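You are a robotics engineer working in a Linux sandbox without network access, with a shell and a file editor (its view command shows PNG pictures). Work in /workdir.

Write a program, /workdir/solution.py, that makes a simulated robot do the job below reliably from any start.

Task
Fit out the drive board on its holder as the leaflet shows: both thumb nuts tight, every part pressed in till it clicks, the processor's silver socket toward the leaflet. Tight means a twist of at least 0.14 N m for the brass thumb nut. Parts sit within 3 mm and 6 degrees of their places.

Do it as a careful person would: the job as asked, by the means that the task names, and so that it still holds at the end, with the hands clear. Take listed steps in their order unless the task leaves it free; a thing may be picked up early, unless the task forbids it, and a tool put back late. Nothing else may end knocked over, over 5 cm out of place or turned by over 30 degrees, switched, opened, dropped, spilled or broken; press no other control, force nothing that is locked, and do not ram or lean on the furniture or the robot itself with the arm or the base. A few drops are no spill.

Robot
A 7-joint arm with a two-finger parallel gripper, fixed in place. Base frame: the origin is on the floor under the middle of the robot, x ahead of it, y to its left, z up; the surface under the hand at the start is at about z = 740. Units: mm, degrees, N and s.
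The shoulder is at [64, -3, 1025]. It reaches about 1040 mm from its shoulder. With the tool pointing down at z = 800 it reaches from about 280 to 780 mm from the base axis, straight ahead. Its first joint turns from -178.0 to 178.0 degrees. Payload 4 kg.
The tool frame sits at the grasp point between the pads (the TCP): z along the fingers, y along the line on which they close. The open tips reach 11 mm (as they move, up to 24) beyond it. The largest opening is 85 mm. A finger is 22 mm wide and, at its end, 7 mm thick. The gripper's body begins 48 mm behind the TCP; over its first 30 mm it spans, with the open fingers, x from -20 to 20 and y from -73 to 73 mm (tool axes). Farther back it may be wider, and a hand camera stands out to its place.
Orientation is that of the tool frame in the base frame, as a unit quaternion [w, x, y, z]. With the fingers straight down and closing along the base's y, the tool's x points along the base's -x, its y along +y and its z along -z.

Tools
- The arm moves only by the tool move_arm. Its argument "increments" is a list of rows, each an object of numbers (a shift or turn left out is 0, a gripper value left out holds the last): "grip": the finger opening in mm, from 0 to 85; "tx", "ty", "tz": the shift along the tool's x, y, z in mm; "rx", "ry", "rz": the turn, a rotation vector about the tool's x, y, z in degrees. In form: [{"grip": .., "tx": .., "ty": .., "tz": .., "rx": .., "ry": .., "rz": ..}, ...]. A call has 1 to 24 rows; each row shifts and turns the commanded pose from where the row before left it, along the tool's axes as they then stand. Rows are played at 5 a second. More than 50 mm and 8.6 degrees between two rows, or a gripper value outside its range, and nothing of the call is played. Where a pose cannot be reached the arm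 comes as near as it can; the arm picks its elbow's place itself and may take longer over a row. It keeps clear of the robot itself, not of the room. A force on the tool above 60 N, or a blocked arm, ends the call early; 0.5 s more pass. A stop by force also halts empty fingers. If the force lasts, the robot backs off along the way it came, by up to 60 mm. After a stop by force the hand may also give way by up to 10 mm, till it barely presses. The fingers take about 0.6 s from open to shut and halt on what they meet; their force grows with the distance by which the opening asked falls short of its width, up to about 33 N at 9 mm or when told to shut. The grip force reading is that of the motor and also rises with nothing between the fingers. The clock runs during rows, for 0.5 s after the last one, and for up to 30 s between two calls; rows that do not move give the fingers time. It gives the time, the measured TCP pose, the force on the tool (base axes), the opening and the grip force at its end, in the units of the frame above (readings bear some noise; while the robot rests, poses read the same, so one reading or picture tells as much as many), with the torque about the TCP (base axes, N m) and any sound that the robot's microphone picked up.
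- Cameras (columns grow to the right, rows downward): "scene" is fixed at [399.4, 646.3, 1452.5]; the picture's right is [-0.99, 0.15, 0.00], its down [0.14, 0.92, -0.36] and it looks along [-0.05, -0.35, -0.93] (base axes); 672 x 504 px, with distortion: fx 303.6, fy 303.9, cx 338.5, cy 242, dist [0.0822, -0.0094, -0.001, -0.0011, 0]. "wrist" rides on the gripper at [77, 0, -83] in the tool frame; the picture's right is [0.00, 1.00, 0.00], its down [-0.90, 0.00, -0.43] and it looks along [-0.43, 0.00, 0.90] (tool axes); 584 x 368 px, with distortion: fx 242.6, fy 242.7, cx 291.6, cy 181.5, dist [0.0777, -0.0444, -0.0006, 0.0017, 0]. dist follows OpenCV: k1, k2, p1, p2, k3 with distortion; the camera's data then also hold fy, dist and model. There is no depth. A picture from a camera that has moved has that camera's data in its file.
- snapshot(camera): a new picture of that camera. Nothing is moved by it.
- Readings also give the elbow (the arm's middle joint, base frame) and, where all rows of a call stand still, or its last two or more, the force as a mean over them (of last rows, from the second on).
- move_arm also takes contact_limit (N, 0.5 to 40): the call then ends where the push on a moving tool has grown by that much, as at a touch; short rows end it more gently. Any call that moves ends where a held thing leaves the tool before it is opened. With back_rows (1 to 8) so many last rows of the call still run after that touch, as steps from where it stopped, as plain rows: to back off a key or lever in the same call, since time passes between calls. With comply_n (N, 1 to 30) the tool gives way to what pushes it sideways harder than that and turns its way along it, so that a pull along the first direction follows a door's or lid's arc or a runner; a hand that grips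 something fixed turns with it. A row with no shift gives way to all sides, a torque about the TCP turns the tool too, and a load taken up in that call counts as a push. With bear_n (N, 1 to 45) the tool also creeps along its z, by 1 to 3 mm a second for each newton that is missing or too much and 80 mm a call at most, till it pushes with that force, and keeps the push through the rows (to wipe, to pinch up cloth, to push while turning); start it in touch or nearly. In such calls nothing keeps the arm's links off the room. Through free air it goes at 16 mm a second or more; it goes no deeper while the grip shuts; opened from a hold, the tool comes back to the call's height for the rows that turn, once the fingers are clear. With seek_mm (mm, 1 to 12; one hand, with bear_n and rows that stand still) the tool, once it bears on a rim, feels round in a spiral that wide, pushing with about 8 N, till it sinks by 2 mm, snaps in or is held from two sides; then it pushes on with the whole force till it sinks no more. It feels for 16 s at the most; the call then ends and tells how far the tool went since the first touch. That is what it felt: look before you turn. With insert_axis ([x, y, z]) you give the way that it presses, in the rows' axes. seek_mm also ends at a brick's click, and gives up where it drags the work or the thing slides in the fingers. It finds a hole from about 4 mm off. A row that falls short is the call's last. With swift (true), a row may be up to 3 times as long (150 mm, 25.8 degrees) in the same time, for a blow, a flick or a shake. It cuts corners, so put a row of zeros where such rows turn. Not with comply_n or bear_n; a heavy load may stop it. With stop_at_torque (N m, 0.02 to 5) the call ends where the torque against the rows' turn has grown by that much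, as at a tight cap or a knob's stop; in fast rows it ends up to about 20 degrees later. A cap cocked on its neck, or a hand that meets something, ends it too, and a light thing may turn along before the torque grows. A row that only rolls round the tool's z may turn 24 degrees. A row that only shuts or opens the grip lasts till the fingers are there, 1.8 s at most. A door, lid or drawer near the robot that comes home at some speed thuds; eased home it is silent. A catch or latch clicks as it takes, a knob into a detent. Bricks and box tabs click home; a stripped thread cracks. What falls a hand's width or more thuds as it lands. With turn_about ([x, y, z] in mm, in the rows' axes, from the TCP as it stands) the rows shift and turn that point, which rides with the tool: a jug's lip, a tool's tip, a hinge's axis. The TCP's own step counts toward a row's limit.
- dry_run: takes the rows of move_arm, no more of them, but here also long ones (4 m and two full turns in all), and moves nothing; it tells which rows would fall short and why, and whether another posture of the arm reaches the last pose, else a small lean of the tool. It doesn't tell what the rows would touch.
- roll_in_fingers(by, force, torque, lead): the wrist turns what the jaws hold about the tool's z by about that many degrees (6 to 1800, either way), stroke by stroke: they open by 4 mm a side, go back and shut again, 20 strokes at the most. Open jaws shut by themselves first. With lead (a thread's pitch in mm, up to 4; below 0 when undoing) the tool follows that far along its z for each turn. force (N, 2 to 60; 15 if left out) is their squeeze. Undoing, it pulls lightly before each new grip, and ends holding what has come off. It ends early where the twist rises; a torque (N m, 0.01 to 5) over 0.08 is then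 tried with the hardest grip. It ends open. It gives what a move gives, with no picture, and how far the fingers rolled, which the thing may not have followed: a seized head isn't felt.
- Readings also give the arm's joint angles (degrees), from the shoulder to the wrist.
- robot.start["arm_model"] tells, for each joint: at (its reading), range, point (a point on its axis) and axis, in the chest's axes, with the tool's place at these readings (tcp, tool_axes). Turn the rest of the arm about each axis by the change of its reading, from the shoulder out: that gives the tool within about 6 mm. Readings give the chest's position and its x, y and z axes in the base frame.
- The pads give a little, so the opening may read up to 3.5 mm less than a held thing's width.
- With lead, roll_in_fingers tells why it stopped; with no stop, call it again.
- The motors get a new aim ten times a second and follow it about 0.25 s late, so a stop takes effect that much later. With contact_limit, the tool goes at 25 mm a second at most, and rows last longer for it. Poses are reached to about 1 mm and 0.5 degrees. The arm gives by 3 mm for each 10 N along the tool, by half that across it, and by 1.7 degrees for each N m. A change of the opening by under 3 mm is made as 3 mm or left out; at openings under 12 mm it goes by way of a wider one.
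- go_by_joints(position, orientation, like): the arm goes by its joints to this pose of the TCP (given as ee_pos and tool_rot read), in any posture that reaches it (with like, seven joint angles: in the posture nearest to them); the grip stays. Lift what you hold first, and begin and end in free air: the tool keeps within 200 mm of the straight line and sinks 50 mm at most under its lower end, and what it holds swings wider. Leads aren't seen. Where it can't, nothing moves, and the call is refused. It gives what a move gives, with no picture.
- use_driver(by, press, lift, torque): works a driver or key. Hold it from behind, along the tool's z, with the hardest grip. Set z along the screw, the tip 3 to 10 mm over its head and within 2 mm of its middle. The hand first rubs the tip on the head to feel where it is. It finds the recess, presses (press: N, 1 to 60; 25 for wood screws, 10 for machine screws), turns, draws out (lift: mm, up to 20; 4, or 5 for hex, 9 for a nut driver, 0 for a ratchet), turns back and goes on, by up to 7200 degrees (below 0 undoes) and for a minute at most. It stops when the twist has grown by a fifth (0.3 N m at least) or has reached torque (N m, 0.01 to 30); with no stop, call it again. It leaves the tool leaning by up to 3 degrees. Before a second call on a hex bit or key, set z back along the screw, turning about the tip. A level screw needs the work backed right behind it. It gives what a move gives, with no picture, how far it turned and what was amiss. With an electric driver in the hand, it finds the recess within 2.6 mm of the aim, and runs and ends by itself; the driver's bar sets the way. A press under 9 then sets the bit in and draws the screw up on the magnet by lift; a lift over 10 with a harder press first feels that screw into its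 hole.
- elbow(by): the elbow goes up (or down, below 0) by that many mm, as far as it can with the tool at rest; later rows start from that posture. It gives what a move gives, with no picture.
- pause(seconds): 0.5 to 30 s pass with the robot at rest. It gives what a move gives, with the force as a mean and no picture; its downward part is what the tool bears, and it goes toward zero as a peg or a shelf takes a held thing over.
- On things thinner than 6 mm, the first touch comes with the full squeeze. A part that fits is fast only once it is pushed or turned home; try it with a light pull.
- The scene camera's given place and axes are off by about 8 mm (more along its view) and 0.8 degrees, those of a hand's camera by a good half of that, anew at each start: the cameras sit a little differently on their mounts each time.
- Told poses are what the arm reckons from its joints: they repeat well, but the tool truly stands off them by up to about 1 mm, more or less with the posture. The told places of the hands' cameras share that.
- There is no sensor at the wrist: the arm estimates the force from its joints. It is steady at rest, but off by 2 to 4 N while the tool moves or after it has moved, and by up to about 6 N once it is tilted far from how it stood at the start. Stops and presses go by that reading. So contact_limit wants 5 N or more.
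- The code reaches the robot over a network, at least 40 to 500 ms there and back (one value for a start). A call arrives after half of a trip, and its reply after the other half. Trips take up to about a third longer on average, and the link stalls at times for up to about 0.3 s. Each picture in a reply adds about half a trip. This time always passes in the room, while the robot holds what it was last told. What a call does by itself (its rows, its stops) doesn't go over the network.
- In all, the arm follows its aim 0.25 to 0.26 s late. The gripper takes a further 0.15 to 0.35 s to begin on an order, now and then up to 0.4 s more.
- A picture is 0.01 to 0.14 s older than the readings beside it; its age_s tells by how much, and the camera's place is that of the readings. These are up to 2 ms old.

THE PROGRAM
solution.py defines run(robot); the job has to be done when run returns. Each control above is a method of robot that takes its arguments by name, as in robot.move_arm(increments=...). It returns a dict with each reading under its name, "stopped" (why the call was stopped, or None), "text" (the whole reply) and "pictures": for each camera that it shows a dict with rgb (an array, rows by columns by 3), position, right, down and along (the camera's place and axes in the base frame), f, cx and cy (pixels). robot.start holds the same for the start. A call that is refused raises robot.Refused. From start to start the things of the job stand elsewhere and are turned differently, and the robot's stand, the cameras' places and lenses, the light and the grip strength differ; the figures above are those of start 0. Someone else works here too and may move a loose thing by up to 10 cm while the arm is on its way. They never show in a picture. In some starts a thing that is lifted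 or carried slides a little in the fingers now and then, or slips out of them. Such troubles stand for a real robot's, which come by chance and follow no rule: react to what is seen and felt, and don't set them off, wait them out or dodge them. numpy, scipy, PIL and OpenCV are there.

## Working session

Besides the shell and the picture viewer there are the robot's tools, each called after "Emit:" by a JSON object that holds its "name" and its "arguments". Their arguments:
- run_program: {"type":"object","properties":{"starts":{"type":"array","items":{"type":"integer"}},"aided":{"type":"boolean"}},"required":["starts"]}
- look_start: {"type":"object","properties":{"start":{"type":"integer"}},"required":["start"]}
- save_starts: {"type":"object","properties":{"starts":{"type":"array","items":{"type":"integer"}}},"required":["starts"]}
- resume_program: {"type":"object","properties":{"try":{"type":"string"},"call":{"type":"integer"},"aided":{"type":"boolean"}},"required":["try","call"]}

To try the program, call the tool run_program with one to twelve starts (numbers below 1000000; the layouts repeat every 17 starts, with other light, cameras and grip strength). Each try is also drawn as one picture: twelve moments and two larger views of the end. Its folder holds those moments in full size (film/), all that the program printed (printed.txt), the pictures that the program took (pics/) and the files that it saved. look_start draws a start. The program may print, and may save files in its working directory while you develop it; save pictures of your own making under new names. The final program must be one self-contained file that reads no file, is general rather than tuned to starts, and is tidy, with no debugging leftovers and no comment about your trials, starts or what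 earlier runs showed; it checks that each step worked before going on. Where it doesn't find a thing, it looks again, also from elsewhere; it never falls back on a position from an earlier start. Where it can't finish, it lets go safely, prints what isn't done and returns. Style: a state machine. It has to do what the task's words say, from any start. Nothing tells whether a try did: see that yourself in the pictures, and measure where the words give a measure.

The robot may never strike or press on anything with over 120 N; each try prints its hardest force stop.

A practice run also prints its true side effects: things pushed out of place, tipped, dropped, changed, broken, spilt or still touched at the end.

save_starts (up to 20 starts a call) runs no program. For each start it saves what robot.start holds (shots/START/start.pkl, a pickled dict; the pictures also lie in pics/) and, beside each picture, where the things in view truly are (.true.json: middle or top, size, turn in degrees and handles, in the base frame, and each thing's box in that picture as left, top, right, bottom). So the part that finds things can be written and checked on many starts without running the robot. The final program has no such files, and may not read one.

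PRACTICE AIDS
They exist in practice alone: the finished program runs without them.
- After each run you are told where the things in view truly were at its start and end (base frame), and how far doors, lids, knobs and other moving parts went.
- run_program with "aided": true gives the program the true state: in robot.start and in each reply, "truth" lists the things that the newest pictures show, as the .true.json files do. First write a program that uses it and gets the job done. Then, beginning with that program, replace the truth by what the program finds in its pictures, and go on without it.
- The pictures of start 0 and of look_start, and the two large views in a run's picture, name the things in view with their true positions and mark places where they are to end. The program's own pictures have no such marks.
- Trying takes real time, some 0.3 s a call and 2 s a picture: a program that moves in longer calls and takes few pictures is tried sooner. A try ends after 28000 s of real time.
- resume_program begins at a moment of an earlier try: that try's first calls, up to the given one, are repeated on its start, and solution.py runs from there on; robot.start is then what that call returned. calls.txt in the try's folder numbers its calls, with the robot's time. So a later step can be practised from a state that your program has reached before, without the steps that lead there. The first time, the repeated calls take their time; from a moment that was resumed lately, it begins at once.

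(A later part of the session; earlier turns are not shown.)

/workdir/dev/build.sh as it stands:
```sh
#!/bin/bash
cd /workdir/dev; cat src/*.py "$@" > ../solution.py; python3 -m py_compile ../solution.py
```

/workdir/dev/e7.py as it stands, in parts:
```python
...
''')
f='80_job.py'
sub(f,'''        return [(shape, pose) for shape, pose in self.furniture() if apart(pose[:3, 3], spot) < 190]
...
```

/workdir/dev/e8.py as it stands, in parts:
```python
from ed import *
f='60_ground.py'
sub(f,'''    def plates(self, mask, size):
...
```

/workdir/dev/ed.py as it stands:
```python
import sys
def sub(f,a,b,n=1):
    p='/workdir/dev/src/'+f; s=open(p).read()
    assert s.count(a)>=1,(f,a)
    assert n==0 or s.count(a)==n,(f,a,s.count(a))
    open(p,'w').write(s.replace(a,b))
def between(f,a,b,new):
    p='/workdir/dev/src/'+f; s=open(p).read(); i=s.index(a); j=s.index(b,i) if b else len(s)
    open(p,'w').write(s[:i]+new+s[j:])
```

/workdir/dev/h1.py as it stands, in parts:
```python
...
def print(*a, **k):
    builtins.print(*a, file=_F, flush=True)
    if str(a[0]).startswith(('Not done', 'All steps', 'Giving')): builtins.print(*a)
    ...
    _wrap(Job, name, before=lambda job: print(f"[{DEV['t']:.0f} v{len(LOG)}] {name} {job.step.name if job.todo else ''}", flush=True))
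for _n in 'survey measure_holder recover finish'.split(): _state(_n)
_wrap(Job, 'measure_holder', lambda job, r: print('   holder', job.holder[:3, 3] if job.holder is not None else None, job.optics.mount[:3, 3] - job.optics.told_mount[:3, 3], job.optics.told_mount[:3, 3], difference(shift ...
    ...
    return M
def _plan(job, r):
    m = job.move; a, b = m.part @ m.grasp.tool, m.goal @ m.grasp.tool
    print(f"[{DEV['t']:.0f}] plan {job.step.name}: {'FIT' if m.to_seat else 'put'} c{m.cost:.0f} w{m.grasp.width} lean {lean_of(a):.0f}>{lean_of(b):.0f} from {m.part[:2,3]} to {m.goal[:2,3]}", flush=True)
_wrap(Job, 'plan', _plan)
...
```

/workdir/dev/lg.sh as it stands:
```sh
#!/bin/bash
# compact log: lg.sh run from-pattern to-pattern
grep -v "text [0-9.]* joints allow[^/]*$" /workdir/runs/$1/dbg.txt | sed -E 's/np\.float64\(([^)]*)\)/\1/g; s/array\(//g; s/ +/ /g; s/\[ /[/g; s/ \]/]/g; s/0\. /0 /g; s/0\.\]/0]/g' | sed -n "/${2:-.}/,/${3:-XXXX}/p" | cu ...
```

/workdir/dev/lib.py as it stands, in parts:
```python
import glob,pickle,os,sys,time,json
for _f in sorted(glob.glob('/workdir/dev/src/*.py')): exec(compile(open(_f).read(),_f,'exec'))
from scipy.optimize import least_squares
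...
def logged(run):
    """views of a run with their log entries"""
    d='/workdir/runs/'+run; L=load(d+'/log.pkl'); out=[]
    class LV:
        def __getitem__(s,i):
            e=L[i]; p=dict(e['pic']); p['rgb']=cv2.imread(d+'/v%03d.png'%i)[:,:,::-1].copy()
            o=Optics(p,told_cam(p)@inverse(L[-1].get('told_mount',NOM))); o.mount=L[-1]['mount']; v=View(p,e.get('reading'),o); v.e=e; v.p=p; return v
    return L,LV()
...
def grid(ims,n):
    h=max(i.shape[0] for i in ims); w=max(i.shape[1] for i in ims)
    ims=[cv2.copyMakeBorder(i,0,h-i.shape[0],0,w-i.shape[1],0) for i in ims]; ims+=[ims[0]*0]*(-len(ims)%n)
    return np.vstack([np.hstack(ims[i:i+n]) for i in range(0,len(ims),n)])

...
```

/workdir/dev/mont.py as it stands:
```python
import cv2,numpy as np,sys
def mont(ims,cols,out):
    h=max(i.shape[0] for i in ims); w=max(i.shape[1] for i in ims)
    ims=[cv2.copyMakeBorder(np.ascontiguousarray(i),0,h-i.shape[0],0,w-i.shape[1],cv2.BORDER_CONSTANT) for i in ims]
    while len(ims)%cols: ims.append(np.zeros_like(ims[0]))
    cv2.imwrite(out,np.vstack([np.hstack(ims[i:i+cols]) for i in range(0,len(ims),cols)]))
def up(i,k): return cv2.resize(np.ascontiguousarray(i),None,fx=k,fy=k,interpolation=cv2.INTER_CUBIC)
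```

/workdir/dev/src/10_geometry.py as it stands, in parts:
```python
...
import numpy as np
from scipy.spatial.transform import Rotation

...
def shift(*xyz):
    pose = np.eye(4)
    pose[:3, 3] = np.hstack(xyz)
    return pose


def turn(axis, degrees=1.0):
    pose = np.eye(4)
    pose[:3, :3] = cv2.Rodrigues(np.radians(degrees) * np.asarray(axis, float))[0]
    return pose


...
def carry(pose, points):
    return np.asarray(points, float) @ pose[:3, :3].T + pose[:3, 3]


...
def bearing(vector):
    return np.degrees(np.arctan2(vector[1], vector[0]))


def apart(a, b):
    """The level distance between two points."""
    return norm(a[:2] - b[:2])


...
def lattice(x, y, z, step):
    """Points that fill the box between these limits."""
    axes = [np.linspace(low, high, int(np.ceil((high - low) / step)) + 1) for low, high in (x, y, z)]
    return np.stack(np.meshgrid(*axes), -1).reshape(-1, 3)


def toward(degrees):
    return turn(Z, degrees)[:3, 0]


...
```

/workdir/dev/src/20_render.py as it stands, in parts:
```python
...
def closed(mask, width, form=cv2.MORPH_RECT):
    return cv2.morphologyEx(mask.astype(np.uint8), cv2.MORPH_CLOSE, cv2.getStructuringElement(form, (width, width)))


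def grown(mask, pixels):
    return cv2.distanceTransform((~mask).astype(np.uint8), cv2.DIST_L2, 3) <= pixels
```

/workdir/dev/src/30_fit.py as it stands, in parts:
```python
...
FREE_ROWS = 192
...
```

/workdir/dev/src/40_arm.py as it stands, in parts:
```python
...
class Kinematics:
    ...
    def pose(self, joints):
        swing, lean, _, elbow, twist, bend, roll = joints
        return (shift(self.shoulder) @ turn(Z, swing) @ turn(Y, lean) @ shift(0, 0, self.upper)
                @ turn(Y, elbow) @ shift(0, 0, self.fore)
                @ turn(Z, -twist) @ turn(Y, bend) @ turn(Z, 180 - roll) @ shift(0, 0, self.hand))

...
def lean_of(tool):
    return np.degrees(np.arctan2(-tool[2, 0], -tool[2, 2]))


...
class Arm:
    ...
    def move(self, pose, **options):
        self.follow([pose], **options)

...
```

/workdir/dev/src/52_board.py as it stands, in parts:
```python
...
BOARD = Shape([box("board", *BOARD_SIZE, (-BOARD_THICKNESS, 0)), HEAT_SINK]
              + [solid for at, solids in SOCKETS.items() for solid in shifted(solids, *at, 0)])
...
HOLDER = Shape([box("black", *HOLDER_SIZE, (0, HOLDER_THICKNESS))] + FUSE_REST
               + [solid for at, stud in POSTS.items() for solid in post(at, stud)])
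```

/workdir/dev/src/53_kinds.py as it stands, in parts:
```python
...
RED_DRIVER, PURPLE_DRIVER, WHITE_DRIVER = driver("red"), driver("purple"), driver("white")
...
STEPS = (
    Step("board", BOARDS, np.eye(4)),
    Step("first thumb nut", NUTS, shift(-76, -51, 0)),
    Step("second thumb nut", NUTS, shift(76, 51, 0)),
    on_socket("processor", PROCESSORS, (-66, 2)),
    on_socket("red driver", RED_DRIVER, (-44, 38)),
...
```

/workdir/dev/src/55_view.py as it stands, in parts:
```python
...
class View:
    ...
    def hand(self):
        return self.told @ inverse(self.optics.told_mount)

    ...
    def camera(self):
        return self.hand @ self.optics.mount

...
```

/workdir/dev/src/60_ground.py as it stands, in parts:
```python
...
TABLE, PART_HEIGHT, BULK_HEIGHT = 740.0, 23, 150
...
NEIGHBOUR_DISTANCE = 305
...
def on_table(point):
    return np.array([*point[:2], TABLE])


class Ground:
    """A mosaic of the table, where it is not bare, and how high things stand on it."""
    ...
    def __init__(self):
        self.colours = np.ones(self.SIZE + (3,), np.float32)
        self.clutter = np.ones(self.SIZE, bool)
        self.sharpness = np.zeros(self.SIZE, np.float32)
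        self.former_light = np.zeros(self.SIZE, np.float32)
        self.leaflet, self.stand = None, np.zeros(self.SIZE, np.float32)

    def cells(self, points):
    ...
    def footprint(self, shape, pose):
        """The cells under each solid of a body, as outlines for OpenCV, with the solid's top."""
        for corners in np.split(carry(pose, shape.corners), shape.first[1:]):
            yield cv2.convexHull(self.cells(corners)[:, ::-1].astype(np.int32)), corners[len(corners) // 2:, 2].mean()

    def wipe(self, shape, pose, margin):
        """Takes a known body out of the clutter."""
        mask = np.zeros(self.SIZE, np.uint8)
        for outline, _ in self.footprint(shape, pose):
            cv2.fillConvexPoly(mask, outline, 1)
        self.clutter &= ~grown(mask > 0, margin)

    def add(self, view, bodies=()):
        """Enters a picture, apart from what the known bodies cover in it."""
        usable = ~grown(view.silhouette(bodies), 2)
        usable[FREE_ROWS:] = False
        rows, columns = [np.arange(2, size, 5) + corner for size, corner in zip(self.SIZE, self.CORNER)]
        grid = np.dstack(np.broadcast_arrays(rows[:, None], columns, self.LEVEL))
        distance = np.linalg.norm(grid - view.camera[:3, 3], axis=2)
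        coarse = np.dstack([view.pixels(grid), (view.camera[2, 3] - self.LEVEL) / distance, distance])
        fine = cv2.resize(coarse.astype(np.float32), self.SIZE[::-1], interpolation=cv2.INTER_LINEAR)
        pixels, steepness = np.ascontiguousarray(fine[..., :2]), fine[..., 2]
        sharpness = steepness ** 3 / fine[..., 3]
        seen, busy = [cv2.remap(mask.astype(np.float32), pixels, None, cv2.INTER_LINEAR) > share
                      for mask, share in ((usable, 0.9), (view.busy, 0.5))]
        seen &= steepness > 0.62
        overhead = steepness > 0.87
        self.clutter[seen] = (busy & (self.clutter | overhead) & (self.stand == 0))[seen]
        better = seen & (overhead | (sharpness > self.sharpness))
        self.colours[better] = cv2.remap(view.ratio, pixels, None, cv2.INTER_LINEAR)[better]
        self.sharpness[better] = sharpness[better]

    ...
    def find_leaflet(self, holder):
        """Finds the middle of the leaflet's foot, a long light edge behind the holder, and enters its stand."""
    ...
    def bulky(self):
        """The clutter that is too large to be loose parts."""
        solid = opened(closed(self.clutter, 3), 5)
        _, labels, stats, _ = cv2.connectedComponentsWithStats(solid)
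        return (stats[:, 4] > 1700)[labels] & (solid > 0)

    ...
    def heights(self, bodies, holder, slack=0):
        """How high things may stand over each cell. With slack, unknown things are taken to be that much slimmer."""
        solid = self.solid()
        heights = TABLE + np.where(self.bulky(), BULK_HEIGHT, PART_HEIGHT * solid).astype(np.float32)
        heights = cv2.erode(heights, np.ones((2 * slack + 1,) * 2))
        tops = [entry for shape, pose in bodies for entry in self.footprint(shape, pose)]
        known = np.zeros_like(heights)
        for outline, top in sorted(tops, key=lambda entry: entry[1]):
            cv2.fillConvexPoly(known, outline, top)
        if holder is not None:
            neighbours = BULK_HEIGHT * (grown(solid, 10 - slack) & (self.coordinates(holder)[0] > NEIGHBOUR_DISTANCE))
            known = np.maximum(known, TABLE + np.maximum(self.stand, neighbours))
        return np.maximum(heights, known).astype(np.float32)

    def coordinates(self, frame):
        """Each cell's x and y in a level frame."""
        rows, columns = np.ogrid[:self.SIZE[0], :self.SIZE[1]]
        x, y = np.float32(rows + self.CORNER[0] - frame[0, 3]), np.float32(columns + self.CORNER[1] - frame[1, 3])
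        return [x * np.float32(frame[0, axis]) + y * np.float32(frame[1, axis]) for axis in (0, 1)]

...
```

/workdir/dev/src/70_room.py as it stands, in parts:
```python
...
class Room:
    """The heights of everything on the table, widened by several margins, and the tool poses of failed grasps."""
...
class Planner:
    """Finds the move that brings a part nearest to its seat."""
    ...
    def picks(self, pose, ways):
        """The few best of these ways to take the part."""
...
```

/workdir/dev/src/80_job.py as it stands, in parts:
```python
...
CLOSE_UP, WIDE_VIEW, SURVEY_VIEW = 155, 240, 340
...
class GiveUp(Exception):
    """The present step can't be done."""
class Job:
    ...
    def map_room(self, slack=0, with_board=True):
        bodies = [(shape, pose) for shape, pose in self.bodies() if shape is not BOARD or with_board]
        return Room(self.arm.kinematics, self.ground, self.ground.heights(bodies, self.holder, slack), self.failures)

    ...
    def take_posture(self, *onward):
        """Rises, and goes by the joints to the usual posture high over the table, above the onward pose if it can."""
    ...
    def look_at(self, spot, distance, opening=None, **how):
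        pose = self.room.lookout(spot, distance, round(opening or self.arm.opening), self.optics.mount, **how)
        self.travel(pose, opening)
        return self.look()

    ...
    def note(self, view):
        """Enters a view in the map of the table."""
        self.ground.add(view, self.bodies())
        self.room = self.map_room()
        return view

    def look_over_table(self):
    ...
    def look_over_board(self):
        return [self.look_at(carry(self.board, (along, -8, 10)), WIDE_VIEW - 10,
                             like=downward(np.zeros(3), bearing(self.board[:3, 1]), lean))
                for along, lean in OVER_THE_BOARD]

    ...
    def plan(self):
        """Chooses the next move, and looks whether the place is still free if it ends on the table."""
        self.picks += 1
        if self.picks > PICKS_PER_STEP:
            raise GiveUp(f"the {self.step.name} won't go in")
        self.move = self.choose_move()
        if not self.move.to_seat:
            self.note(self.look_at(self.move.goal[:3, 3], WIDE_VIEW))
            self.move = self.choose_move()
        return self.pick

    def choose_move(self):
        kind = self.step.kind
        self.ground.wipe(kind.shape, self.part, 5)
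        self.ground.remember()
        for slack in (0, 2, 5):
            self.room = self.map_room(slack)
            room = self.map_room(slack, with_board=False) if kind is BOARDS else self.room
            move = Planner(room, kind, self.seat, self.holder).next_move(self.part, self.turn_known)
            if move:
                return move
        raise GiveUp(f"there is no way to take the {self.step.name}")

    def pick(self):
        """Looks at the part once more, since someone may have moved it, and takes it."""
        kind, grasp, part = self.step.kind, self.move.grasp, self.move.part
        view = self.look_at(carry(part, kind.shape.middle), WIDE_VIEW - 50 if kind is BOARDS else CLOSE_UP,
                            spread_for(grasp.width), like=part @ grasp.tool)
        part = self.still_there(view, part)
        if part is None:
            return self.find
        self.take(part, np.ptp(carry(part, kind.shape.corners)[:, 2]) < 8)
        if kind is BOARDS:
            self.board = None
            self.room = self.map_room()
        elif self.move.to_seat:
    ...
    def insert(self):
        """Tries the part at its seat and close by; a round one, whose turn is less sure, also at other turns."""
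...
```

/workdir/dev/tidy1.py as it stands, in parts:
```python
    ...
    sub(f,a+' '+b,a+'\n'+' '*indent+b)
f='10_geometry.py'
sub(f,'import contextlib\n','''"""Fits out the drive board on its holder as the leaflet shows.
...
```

View /workdir/start0/pics/000_scene.png

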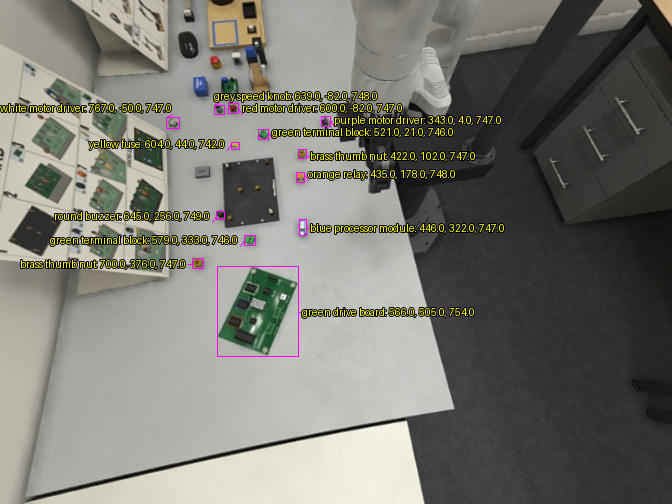

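```bash
cd /workdir/dev; cat > /tmp/e.py <<'EOF'
import sys; sys.path.insert(0,'/workdir/dev')
from ed import *
sub('60_ground.py','''        self.leaflet, self.stand = None, np.zeros(self.SIZE, np.float32)
''','''        self.ceiling = np.full(self.SIZE, BULK_HEIGHT, np.float32)
        self.leaflet, self.stand = None, np.zeros(self.SIZE, np.float32)
''')
between('60_ground.py','    def wipe(self','    def add(self','''    def covered(self, shape, pose, margin):
        mask = np.zeros(self.SIZE, np.uint8)
        for outline, _ in self.footprint(shape, pose):
            cv2.fillConvexPoly(mask, outline, 1)
        return grown(mask > 0, margin)

    def wipe(self, shape, pose, margin):
        """Takes a known body out of the clutter."""
        self.clutter &= ~self.covered(shape, pose, margin)

    def carve(self, views, shape, pose):
        """Lowers the ceiling round a part: nothing stands where a line of sight goes on to the bare table."""
        cells = self.cells(pose[:3, 3] + lattice((-130, 130), (-130, 130), (0, 0), 1))
        bare = [~grown(closed(view.busy, 5) > 0, 1)[:FREE_ROWS] for view in views]
        tops = np.zeros(len(cells))
        for height in range(3, BULK_HEIGHT, 3):
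            points, sightings = np.c_[cells + self.CORNER, np.full(len(cells), TABLE + height)], 0
            for view, mask in zip(views, bare):
                pixels = view.pixels(points).astype(np.float32).reshape(-1, 261, 2)
                sightings += cv2.remap(mask.astype(np.uint8), pixels, None, cv2.INTER_NEAREST).ravel()
            tops[sightings == 0] = height + 3
        self.ceiling[tuple(cells.T)] = np.minimum(self.ceiling[tuple(cells.T)], tops)
        self.ceiling[self.covered(shape, pose, 5)] = 0

''')
sub('60_ground.py','''        heights = TABLE + np.where(self.bulky(), BULK_HEIGHT, PART_HEIGHT * solid).astype(np.float32)
''','''        heights = TABLE + np.maximum(self.ceiling * self.bulky(), PART_HEIGHT * solid).astype(np.float32)
''')
sub('60_ground.py','''neighbours = BULK_HEIGHT * (grown(solid, 10 - slack) & (self.coordinates(holder)[0] > NEIGHBOUR_DISTANCE))''',
'''neighbours = self.ceiling * grown(solid, 10 - slack) * (self.coordinates(holder)[0] > NEIGHBOUR_DISTANCE)''')
sub('80_job.py','''        self.move = self.choose_move()
        if not self.move.to_seat:
            self.note(self.look_at(self.move.goal[:3, 3], WIDE_VIEW))
            self.move = self.choose_move()
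        return self.pick
''','''        self.move = self.choose_move()
        if self.move and not self.move.to_seat:
            self.note(self.look_at(self.move.goal[:3, 3], WIDE_VIEW))
            self.move = self.choose_move()
        return self.pick if self.move else self.gauge_surroundings
''')
sub('80_job.py','''                return move
        raise GiveUp(f"there is no way to take the {self.step.name}")
''','''                return move
        return None

    def gauge_surroundings(self):
        """Looks past a part that seems hemmed in from four sides, to learn how low the things round it are."""
        spot, views = on_table(self.last_seen), []
        for swing, offset in itertools.product((0, 90), (-250, -120, 120, 250)):
            aside = toward(bearing(spot - self.arm.kinematics.shoulder) + swing + 90)
            with contextlib.suppress(OutOfReach):
                views.append(self.look_at(spot + offset * aside, SURVEY_VIEW, swing=swing))
        self.ground.carve(views, self.step.kind.shape, self.part)
        if self.choose_move() is None:
            raise GiveUp(f"there is no way to take the {self.step.name}")
        return self.plan
''')
EOF
python3 /tmp/e.py; grep -n "def grown" -A4 src/*.py; grep -n "def closed" -A4 src/*.py; grep -n "def project" -A14 src/*.py
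cat > mkres.py <<'EOF'
from lib import *
run,step,last=sys.argv[1],int(sys.argv[2]),sys.argv[3]
L,V=logged(run); e=L[-1]; f=lambda T:'np.array(%s)'%np.round(T,6).tolist()
open('/workdir/dev/o_res.py','w').write(f'''

def _begin(self):
    self.take_posture()
    self.holder, self.board = {f(e['holder'])}, {f(e['board'])}
    self.optics.mount, self.optics.told_mount = {f(e['mount'])}, {f(e['told_mount'])}
    self.done, self.todo = list(STEPS[:{step}]), list(STEPS[{step}:{step+1}])
    self.look_over_table()
    self.ground.wipe(HOLDER, self.holder, 4); self.ground.wipe(BOARD, self.board, 6)
    self.ground.find_leaflet(self.holder); self.room = self.map_room()
    self.album = self.look_over_board()
    self.last_seen = np.array([{last}])
    return self.find
Job.begin = _begin
_run2 = run
def run(robot):
    robot.start['pictures'] = robot.snapshot(camera='wrist')['pictures']
    _run2(robot)
''')
EOF
python3 mkres.py 067_start2049 5 "704.,-139,750"; ./build.sh h1.py o_res.py
```

```text
src/20_render.py:168:def grown(mask, pixels):
src/20_render.py-169-    return cv2.distanceTransform((~mask).astype(np.uint8), cv2.DIST_L2, 3) <= pixels
src/20_render.py-170-
src/20_render.py-171-
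src/20_render.py:164:def closed(mask, width, form=cv2.MORPH_RECT):
src/20_render.py-165-    return cv2.morphologyEx(mask.astype(np.uint8), cv2.MORPH_CLOSE, cv2.getStructuringElement(form, (width, width)))
src/20_render.py-166-
src/20_render.py-167-
src/20_render.py-168-def grown(mask, pixels):
src/20_render.py:14:    def project(self, points):
src/20_render.py-15-        """Pixels of points in the camera's frame; points out of sight land outside the picture."""
src/20_render.py-16-        flat = points[..., :2] / np.maximum(points[..., 2:], 1.0)
src/20_render.py-17-        x, y = flat[..., 0], flat[..., 1]
src/20_render.py-18-        k1, k2, p1, p2, k3 = self.dist
src/20_render.py-19-        r2 = np.minimum(x * x + y * y, 2.2)
src/20_render.py-20-        radial = 1 + r2 * (k1 + r2 * (k2 + r2 * k3))
src/20_render.py-21-        cross = 2 * np.clip(x * y, -2, 2)
src/20_render.py-22-        u = x * radial + p1 * cross + p2 * (r2 + 2 * np.minimum(x * x, 2.2))
src/20_render.py-23-        v = y * radial + p2 * cross + p1 * (r2 + 2 * np.minimum(y * y, 2.2))
src/20_render.py-24-        return np.stack([u, v], -1) * self.focal + self.centre
src/20_render.py-25-
src/20_render.py-26-    def rays(self, pixels):
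src/20_render.py-27-        matrix = np.array([[self.focal[0], 0, self.centre[0]], [0, self.focal[1], self.centre[1]], [0, 0, 1]])
src/20_render.py-28-        flat = cv2.undistortPoints(np.asarray(pixels, float).reshape(-1, 1, 2), matrix, self.dist).reshape(-1, 2)
```

Emit:
{"name": "resume_program", "arguments": {"try": "067_start2049", "call": 395, "aided": true}}

```text
start 2049: the program ran to its end; ended at 1144 s after 39 calls; force stops 0; side effects: none; picture: runs/068_start2049/film.png
truly, at the start (base frame, mm): green drive board middle [555.0, 431.0, 754.0], turned 162.0 degrees; brass thumb nut middle [439.0, 23.0, 747.0], turned -42.0 degrees; brass thumb nut middle [748.0, 204.0, 747.0], turned -116.0 degrees; blue processor module middle [592.0, 23.0, 747.0], turned -96.0 degrees; red motor driver middle [494.0, -12.0, 747.0], turned 96.0 degrees; purple motor driver middle [727.0, -79.0, 747.0], turned 63.0 degrees; white motor driver middle [500.0, 177.0, 747.0], turned 145.0 degrees; orange relay middle [439.0, 252.0, 748.0], turned -156.0 degrees; round buzzer middle [691.0, 42.0, 749.0], turned 11.0 degrees; yellow fuse middle [635.0, -50.0, 742.0], turned 175.0 degrees; green terminal block middle [770.0, 66.0, 746.0], turned -25.0 degrees; green terminal block middle [507.0, 59.0, 746.0], turned -169.0 degrees; grey speed knob middle [774.0, 363.0, 748.0], turned -151.0 degrees
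truly, at the end (base frame, mm): green drive board middle [619.0, 195.0, 772.0], turned -90.0 degrees; brass thumb nut middle [671.0, 119.0, 767.0], turned 66.0 degrees; brass thumb nut middle [569.0, 271.0, 767.0], turned 148.0 degrees; blue processor module middle [622.0, 261.0, 769.0], turned -90.0 degrees; red motor driver middle [657.0, 239.0, 773.0], turned 90.0 degrees; purple motor driver middle [704.0, -139.0, 750.0], turned 137.0 degrees; white motor driver middle [500.0, 177.0, 747.0], turned 145.0 degrees; orange relay middle [439.0, 252.0, 748.0], turned -156.0 degrees; round buzzer middle [691.0, 42.0, 749.0], turned 11.0 degrees; yellow fuse middle [635.0, -50.0, 742.0], turned 175.0 degrees; green terminal block middle [770.0, 66.0, 746.0], turned -25.0 degrees; green terminal block middle [507.0, 59.0, 746.0], turned -169.0 degrees; grey speed knob middle [774.0, 363.0, 748.0], turned -151.0 degrees; arm battery middle [735.0, -165.0, 753.0], turned -90.0 degrees; servo controller middle [655.0, -155.0, 751.0], turned -90.0 degrees; small gripper middle [565.0, -155.0, 801.0], turned -90.0 degrees
truly, parts that move: flat brown box lid flap turns from 90 (shut) to 0 (open) degrees: 0 at the start, 0 to 0 on the way, 0 at the end
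CRASH
```

```bash
cd /workdir/dev; tail -25 /workdir/runs/068_start2049/dbg.txt | cut -c1-200
```

```text
   POSTURE 1077.8 [357.1 296.2 965.1] [ 16.1  25.2 -41.   96.8  17.8  64.9 -17.1] [45. 20.  0. 98. -0. 62.  0.]
   POSTURE 1127.0 [506.75 199.6  871.46] [ 66.3  30.4  40.7 127.    2.7  -1.2 -37.4] [  37.   26.    0.  126.   95.   20. -126.]
   v12 want purple driver at [ 705.4  -141.16]: ('purple driver', np.float64(0.57), 'up', array([ 0.  ,  0.97, -0.26]))
   second [0.58, 0.85] [ 0.    0.97 -0.26] err [ 0.46  0.36 -0.35] yaw 137.0 tilt 105
Traceback (most recent call last):
  File "solution.py", line 2602, in run
    try: _run(robot)
         ~~~~^^^^^^^
  File "solution.py", line 2486, in run
    Job(robot).run()
    ~~~~~~~~~~~~~~^^
  File "solution.py", line 2502, in new
    r = old(self, *a, **k)
  File "solution.py", line 1871, in run
    state = state()
  File "solution.py", line 2503, in new
    if after: after(self, r, *a, **k)
              ~~~~~^^^^^^^^^^^^^^^^^^
  File "solution.py", line 2543, in _plan
    m = job.move; a, b = m.part @ m.grasp.tool, m.goal @ m.grasp.tool
                         ^^^^^^
AttributeError: 'NoneType' object has no attribute 'part'
```

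```bash
cd /workdir/dev; python3 - <<'EOF'
s=open('h1.py').read()
s=s.replace("def _plan(job, r):\n","def _plan(job, r):\n    if job.move is None: return print('   no move')\n")
s=s.replace("'survey measure_holder recover finish'","'survey measure_holder recover finish gauge_surroundings'")
open('h1.py','w').write(s)
EOF
./build.sh h1.py o_res.py
```

```text
(no output)
```

Emit:
{"name": "resume_program", "arguments": {"try": "067_start2049", "call": 395, "aided": true}}

```text
start 2049: the program ran to its end; ended at 1322 s after 128 calls; force stops 0; side effects: none; picture: runs/069_start2049/film.png
truly, at the start (base frame, mm): green drive board middle [555.0, 431.0, 754.0], turned 162.0 degrees; brass thumb nut middle [439.0, 23.0, 747.0], turned -42.0 degrees; brass thumb nut middle [748.0, 204.0, 747.0], turned -116.0 degrees; blue processor module middle [592.0, 23.0, 747.0], turned -96.0 degrees; red motor driver middle [494.0, -12.0, 747.0], turned 96.0 degrees; purple motor driver middle [727.0, -79.0, 747.0], turned 63.0 degrees; white motor driver middle [500.0, 177.0, 747.0], turned 145.0 degrees; orange relay middle [439.0, 252.0, 748.0], turned -156.0 degrees; round buzzer middle [691.0, 42.0, 749.0], turned 11.0 degrees; yellow fuse middle [635.0, -50.0, 742.0], turned 175.0 degrees; green terminal block middle [770.0, 66.0, 746.0], turned -25.0 degrees; green terminal block middle [507.0, 59.0, 746.0], turned -169.0 degrees; grey speed knob middle [774.0, 363.0, 748.0], turned -151.0 degrees
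truly, at the end (base frame, mm): green drive board middle [619.0, 195.0, 772.0], turned -90.0 degrees; brass thumb nut middle [671.0, 119.0, 767.0], turned 66.0 degrees; brass thumb nut middle [569.0, 271.0, 767.0], turned 148.0 degrees; blue processor module middle [622.0, 261.0, 769.0], turned -90.0 degrees; red motor driver middle [657.0, 239.0, 773.0], turned 90.0 degrees; purple motor driver middle [657.0, 199.0, 773.0], turned 90.0 degrees; white motor driver middle [500.0, 177.0, 747.0], turned 145.0 degrees; orange relay middle [439.0, 252.0, 748.0], turned -156.0 degrees; round buzzer middle [692.0, 42.0, 749.0], turned 11.0 degrees; yellow fuse middle [635.0, -50.0, 742.0], turned 175.0 degrees; green terminal block middle [770.0, 66.0, 746.0], turned -25.0 degrees; green terminal block middle [507.0, 59.0, 746.0], turned -169.0 degrees; grey speed knob middle [774.0, 363.0, 748.0], turned -151.0 degrees
truly, parts that move: flat brown box lid flap turns from 90 (shut) to 0 (open) degrees: 0 at the start, 0 to 0 on the way, 0 at the end
All steps are done.
```

```bash
cd /workdir/dev; W=170 ./lg.sh 069_start2049 | tail -40
```

```text
 POSTURE 1077.8 [357.1 296.2 965.1] [16.1 25.2 -41. 96.8 17.8 64.9 -17.1] [45. 20 0 98. -0 62. 0]
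 short 1108.8 [-2.74 -1.06 0.93 -0.17 -0.27 0.06] [390.9 635.79 986.22] [64.1, 58.1, 8.5, 23.6, -7.3, 89.8, 1.3] [62.62 58.53 0 22.79 0.26 89.95 -0.67]
 POSTURE 1129.8 [507.09 199.91 870.58] [66.4 30.6 40.7 126.8 3.3 -1. -38.2] [37. 27. 0 126. 95. 20 -126.]
 v12 want purple driver at [704.8 -140.85]: ('purple driver', 0.53, 'up', [0 , 0.97, -0.26]))
 second [0.56, 0.85] [0 0.97 -0.26] err [0.64 0.35 -0.35] yaw 137.0 tilt 105
 no move
[1146 v14] gauge_surroundings purple driver
[1192] plan purple driver: put c31 w28.3 lean 0>0 from [707.79 -135.31] to [722.99 -83.48]
 v23 refit ([0.03, -0.03, -0.1 , -0 , 0.28, -0.07]), 'err [0.75 0.39 -0.35] yaw 137.0 tilt 105') flaw 0.48
 gripped 25.2 34 [-0.28 -0.3 0.25 0.06 0.03 0.1]
 v24 want purple driver at [715.96 -75.74]: ('purple driver', 0.18, 'up', [0 , 0.97, -0.26]))
[1224] plan purple driver: put c12 w15.2 lean 44>-61 from [720.43 -81.55] to [720 -80]
 v26 refit ([-0.08, 0 , 0.01, 0 , -0.35, 0.09]), 'err [0.8 1.23 -0.35] yaw 37.0 tilt 105') flaw 0.17
 gripped 15.6 40 [0 -0.15 -0.44 0.05 0 0]
 v27 want purple driver at [720.22 -79.96]: ('purple driver', 0.38, 'up', [0., 0., 1.]))
[1256] plan purple driver: FIT c1 w10 lean -0>0 from [720.16 -80.05] to [657.51 199.42]
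 v28 refit ([-0.11, -0.01, 0 , 0 , 0 , 0.12]), 'err [0.05 0.91 0.15] yaw -168.0 tilt 0') flaw 0.27
 v29 slide 0.4 tilt 3
 gripped 10.0 40 [0 0.76 0.26 0.32 -0 0]
 v30 slide -0.0 tilt 0
 v30 align share 0.84 [-0.14 0.24 0.18 -0.01 -0.03 0.03] 10.0 err [0.41 0.83 -0.32] yaw 91.0 tilt 0
 insert 5 0 at [-0.3 -0.2 5.] F [2.8, 0.2, 2.4] w 10.0
 insert 5 2 at [-0.2 -0.1 2.3] F [0.7, 0.8, -1.6] w 10.0
 push 13 0 at [-0.1 -0.2 0.9] F [1.0, 0.3, 8.9] w 10.0
 push 16 1.5 at [-0.1 -0.3 0.9] F [3.0, 1.2, 10.5] w 10.0
 push 19 1.5 at [-0.1 -0.2 0.8] F [3.1, 1.0, 16.3] w 10.0
 heard snap 1314.3
 push 22 1.5 at [0.2 0.1 -0.1] F [4.4, 1.0, 15.0] w 10.0
Fitted: purple driver
elbows 15 [25.6 18.1 0.14] [43. 40.7 0.55]
[1316 v31] finish 
All steps are done.
end t 1321.5 cpu 19
```

```bash
cd /workdir/dev; cat > t64.py <<'EOF'
from lib import *
L,V=logged('069_start2049'); idx=[i for i,e in enumerate(L) if e['name']=='gauge_surroundings']; print(idx)
e=L[idx[0]]; g=Ground(); t0=time.process_time(); g.carve([V[i] for i in idx],PURPLE_DRIVER.shape,e['part']); print('cpu',time.process_time()-t0)
seen={}
for i in idx:
    print(V[i].camera[:3,3].round(),V[i].hand[:3,3].round())
    for t in L[i]['truth']: seen[t['name']]=t
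a,b=g.cells(np.array([560,-290.,0])),g.cells(np.array([860,10.,0])); s=np.s_[a[0]:b[0],a[1]:b[1]]
for t in seen.values():
    c=np.array(t['centre'])
    if apart(c,e['part'][:3,3])<170:
        P=shift(c)@turn(Z,t['yaw']); sx,sy,sz=np.array(t['size'])/2
        h=g.ceiling[tuple(g.cells(carry(P,lattice((-sx+2,sx-2),(-sy+2,sy-2),(0,0),3))).T)]
        print(t['name'],c,t['size'],'top',c[2]+sz-740,'ceil',np.percentile(h,[0,10,50,100]))
im=cv2.applyColorMap(np.clip(g.ceiling[s]*1.6,0,255).astype(np.uint8)[::-1,::-1].copy(),cv2.COLORMAP_TURBO)
cv2.imwrite('/tmp/a.png',grid([up(im,2)[:368*2],np.vstack([np.hstack([V[i].p['rgb'][:215:2,::2,::-1] for i in idx[k:k+2]]) for k in range(0,8,2)])],2))
EOF
OMP_NUM_THREADS=1 python3 t64.py
```

```text
[14, 15, 16, 17, 18, 19, 20, 21]
cpu 1.2526613580000001
[ 652. -380. 1080.] [ 604. -346.  987.]
[ 680. -253. 1080.] [ 626. -228.  987.]
[ 729.  -18. 1079.] [669. -14. 987.]
[ 756.  108. 1080.] [696. 102. 988.]
[ 830. -163. 1057.] [ 808. -155.  949.]
[ 821. -161. 1080.] [ 764. -146.  987.]
[ 585. -114. 1080.] [ 569. -172.  988.]
[ 458.  -86. 1079.] [ 442. -144.  986.]
purple motor driver [ 704. -139.  750.] [16.0, 21.0, 22.0] top 21.0 ceil [0. 0. 0. 0.]
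yellow fuse [635. -50. 742.] [5.0, 19.0, 19.0] top 11.5 ceil [ 21.   21.6 150.  150. ]
white camera [ 625. -257.  753.] [24.0, 24.0, 26.0] top 26.0 ceil [ 33.   60.  109.5 150. ]
small gripper [ 565. -155.  801.] [22.0, 57.0, 119.0] top 120.5 ceil [  0.   33.6 150.  150. ]
wooden gripper stand [ 565. -155.  786.] [60.0, 40.0, 93.0] top 92.5 ceil [ 36. 150. 150. 150.]
servo controller [ 655. -155.  751.] [60.0, 46.0, 23.0] top 22.5 ceil [  0.  21.  39. 150.]
arm battery [ 735. -165.  753.] [50.0, 34.0, 26.0] top 26.0 ceil [27. 30. 36. 54.]
red stop button [ 690. -255.  753.] [30.0, 30.0, 26.0] top 26.0 ceil [  0.  27.  69. 150.]
```

View /tmp/a.png

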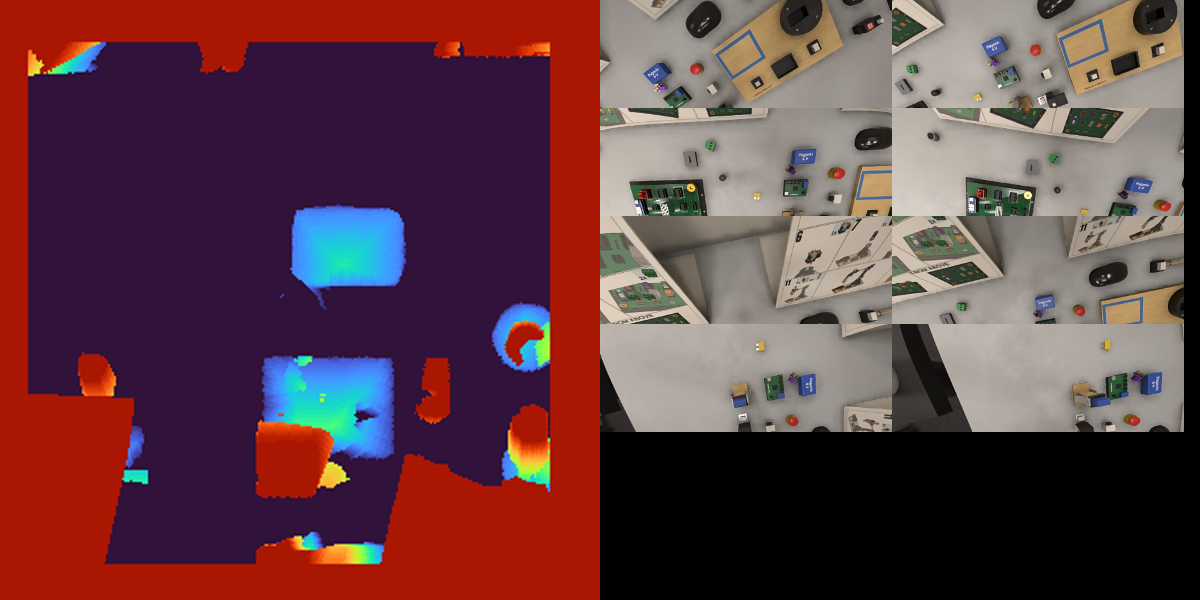

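```bash
cd /workdir/dev; cat > /tmp/e.py <<'EOF'
import sys; sys.path.insert(0,'/workdir/dev')
from ed import *
between('60_ground.py','    def carve(self','    def add(self','''    def carve(self, views, shape, pose):
        """Lowers the ceiling round a part: nothing stands where a line of sight goes on to the bare table."""
        low = np.maximum(self.cells(pose[:3, 3]) - 130, 0)
        near = np.s_[low[0]:low[0] + 261, low[1]:low[1] + 261]
        grid = np.dstack(np.broadcast_arrays(*self.coordinates(np.eye(4)), TABLE))[near]
        bare = [np.uint8(~grown(closed(view.busy, 5) > 0, 1))[:FREE_ROWS] for view in views]
        self.ceiling[near] = 0
        for height in range(3, BULK_HEIGHT, 3):
            filled = np.ones(grid.shape[:2], bool)
            for view, mask in zip(views, bare):
                filled &= cv2.remap(mask, np.float32(view.pixels(grid + height * Z)), None, cv2.INTER_NEAREST) == 0
            self.ceiling[near][grown(filled, height / 12)] = height + 3
        self.ceiling[self.covered(shape, pose, 5)] = 0

''')
EOF
python3 /tmp/e.py; cat >> t64.py <<'EOF'
K=kin(); H,B=e['holder'],e['board']; L[0]['name']='look_over_table'
for k in L: k['name']=k['name'] if k['name']!='_begin' else 'look_over_table'
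G=Ground()
for i in range(14):
    if L[i]['name'] in ('look_over_table','examine'): G.add(V[i],[(HOLDER,H),(BOARD,B)])
G.wipe(HOLDER,H,4); G.find_leaflet(H); G.wipe(PURPLE_DRIVER.shape,e['part'],5); G.ceiling=g.ceiling
for slack in (0,2,5):
    room=Room(K,G,G.heights([(HOLDER,H),(BOARD,B)],H,slack),[]); P=Planner(room,PURPLE_DRIVER,B@STEPS[5].seat,H)
    print(slack,[(round(c),float(gr.width),round(lean_of(pt@gr.tool))) for c,gr,pt,rest in P.picks(e['part'],shifting_grasps)])
EOF
OMP_NUM_THREADS=1 python3 t64.py | tail -13
```

```text
[ 585. -114. 1080.] [ 569. -172.  988.]
[ 458.  -86. 1079.] [ 442. -144.  986.]
purple motor driver [ 704. -139.  750.] [16.0, 21.0, 22.0] top 21.0 ceil [0. 0. 0. 0.]
yellow fuse [635. -50. 742.] [5.0, 19.0, 19.0] top 11.5 ceil [150. 150. 150. 150.]
white camera [ 625. -257.  753.] [24.0, 24.0, 26.0] top 26.0 ceil [150. 150. 150. 150.]
small gripper [ 565. -155.  801.] [22.0, 57.0, 119.0] top 120.5 ceil [114. 144. 150. 150.]
wooden gripper stand [ 565. -155.  786.] [60.0, 40.0, 93.0] top 92.5 ceil [123. 150. 150. 150.]
servo controller [ 655. -155.  751.] [60.0, 46.0, 23.0] top 22.5 ceil [ 21.  27.  63. 150.]
arm battery [ 735. -165.  753.] [50.0, 34.0, 26.0] top 26.0 ceil [30. 33. 42. 57.]
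red stop button [ 690. -255.  753.] [30.0, 30.0, 26.0] top 26.0 ceil [ 84. 150. 150. 150.]
0 []
2 []
5 []
```

```bash
cd /workdir/dev; cat > /tmp/e.py <<'EOF'
import sys; sys.path.insert(0,'/workdir/dev')
from ed import *
between('60_ground.py','    def carve(self','    def add(self','''    def carve(self, views, shape, pose):
        """Lowers the ceiling round a part: nothing stands where a line of sight goes on to the bare table.

        A place that few views show is taken to be filled if the one below it is. Tall things get a margin."""
        low = np.maximum(self.cells(pose[:3, 3]) - 130, 0)
        near = np.s_[low[0]:low[0] + 261, low[1]:low[1] + 261]
        grid = np.dstack(np.broadcast_arrays(*self.coordinates(np.eye(4)), TABLE))[near]
        votes = [np.where(grown(closed(view.busy, 5) > 0, 1), 1.0, -np.inf)[:FREE_ROWS] for view in views]
        self.ceiling[near], filled = 0, np.ones(grid.shape[:2], bool)
        for height in range(3, BULK_HEIGHT, 3):
            pixels = [np.float32(view.pixels(grid + height * Z)) for view in views]
            filled = 2 * filled + sum(cv2.remap(*pair, None, cv2.INTER_NEAREST) for pair in zip(votes, pixels)) >= 2
            self.ceiling[near][grown(filled, max(0, height - 40) / 8)] = height + 3
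        self.ceiling[self.covered(shape, pose, 5)] = 0

''')
EOF
python3 /tmp/e.py; OMP_NUM_THREADS=1 python3 t64.py | tail -10
```

```text
yellow fuse [635. -50. 742.] [5.0, 19.0, 19.0] top 11.5 ceil [21.  21.3 27.  30. ]
white camera [ 625. -257.  753.] [24.0, 24.0, 26.0] top 26.0 ceil [  9.  39. 141. 150.]
small gripper [ 565. -155.  801.] [22.0, 57.0, 119.0] top 120.5 ceil [111. 150. 150. 150.]
wooden gripper stand [ 565. -155.  786.] [60.0, 40.0, 93.0] top 92.5 ceil [ 24. 150. 150. 150.]
servo controller [ 655. -155.  751.] [60.0, 46.0, 23.0] top 22.5 ceil [  0.  24.  51. 150.]
arm battery [ 735. -165.  753.] [50.0, 34.0, 26.0] top 26.0 ceil [27. 30. 36. 57.]
red stop button [ 690. -255.  753.] [30.0, 30.0, 26.0] top 26.0 ceil [150. 150. 150. 150.]
0 []
2 []
5 [(34, 28.3, 10)]
```

View /tmp/a.png

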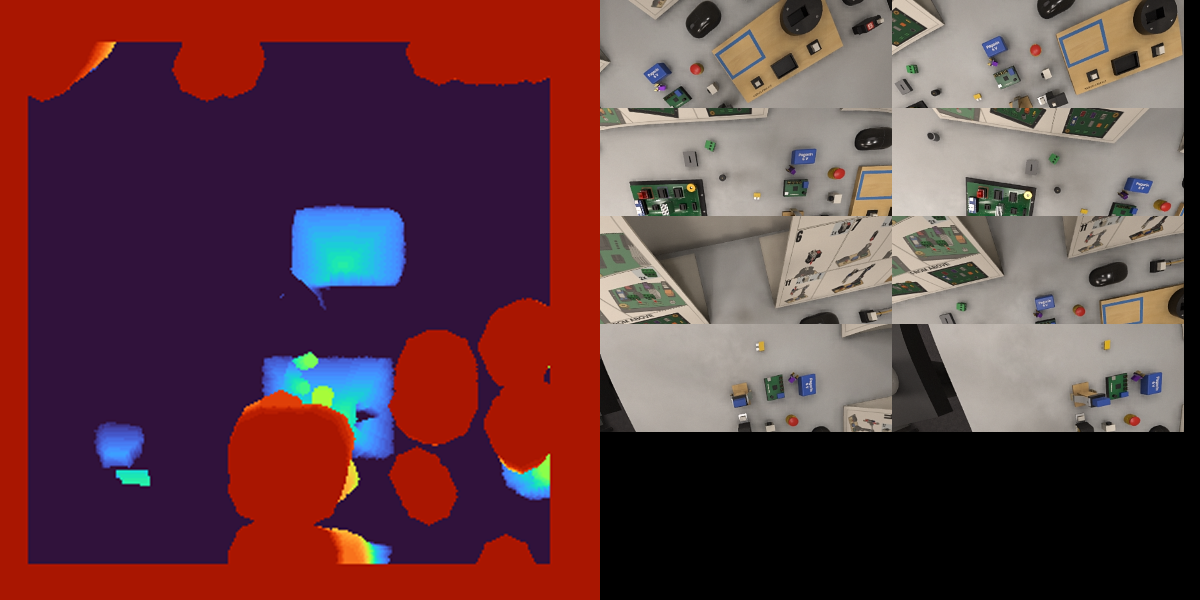

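```bash
cd /workdir/dev; cat > /tmp/e.py <<'EOF'
import sys; sys.path.insert(0,'/workdir/dev')
from ed import *
between('60_ground.py','    def carve(self','    def add(self','''    def carve(self, views, shape, pose):
        """Lowers the ceiling round a part: nothing stands where a line of sight goes on to the bare table.

        A place that few views show counts as filled if the one below it does. Nothing floats; what is tall is widened."""
        low = np.maximum(self.cells(pose[:3, 3]) - 130, 0)
        near = np.s_[low[0]:low[0] + 261, low[1]:low[1] + 261]
        grid = np.dstack(np.broadcast_arrays(*self.coordinates(np.eye(4)), TABLE))[near]
        votes = [np.where(grown(closed(view.busy, 5) > 0, 1), 1.0, -np.inf)[:FREE_ROWS] for view in views]
        layers, heights = [np.ones(grid.shape[:2], bool)], range(3, BULK_HEIGHT, 3)
        for height in heights:
            pixels = [np.float32(view.pixels(grid + height * Z)) for view in views]
            count = sum(cv2.remap(*pair, None, cv2.INTER_NEAREST) for pair in zip(votes, pixels))
            layers.append(count + 2 * layers[-1] >= 2)
        self.ceiling[near] = 0
        for height, filled in zip(heights, ndimage.label(layers)[0][1:] == 1):
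            self.ceiling[near][grown(filled, max(0, height - 40) / 8)] = height + 3
        self.ceiling[self.covered(shape, pose, 5)] = 0

''')
sub('10_geometry.py','from scipy.spatial','from scipy import ndimage\nfrom scipy.spatial')
EOF
python3 /tmp/e.py; OMP_NUM_THREADS=1 python3 t64.py | tail -10
```

```text
yellow fuse [635. -50. 742.] [5.0, 19.0, 19.0] top 11.5 ceil [21.  21.3 27.  30. ]
white camera [ 625. -257.  753.] [24.0, 24.0, 26.0] top 26.0 ceil [  9.  33.  48. 150.]
small gripper [ 565. -155.  801.] [22.0, 57.0, 119.0] top 120.5 ceil [111. 150. 150. 150.]
wooden gripper stand [ 565. -155.  786.] [60.0, 40.0, 93.0] top 92.5 ceil [ 24. 150. 150. 150.]
servo controller [ 655. -155.  751.] [60.0, 46.0, 23.0] top 22.5 ceil [ 0. 21. 36. 66.]
arm battery [ 735. -165.  753.] [50.0, 34.0, 26.0] top 26.0 ceil [27. 30. 36. 57.]
red stop button [ 690. -255.  753.] [30.0, 30.0, 26.0] top 26.0 ceil [  0.   26.7  36.  150. ]
0 [(24, 28.3, 0), (28, 28.0, 10), (24, 28.0, 0), (23, 28.3, -10), (28, 26.6, 0)]
2 [(24, 28.3, 0), (28, 28.0, 10), (22, 28.0, 0), (23, 28.3, -10), (28, 26.6, 0)]
5 [(24, 28.3, 0), (28, 28.0, 10), (22, 28.0, 0), (23, 28.3, -10), (28, 26.6, 0)]
```

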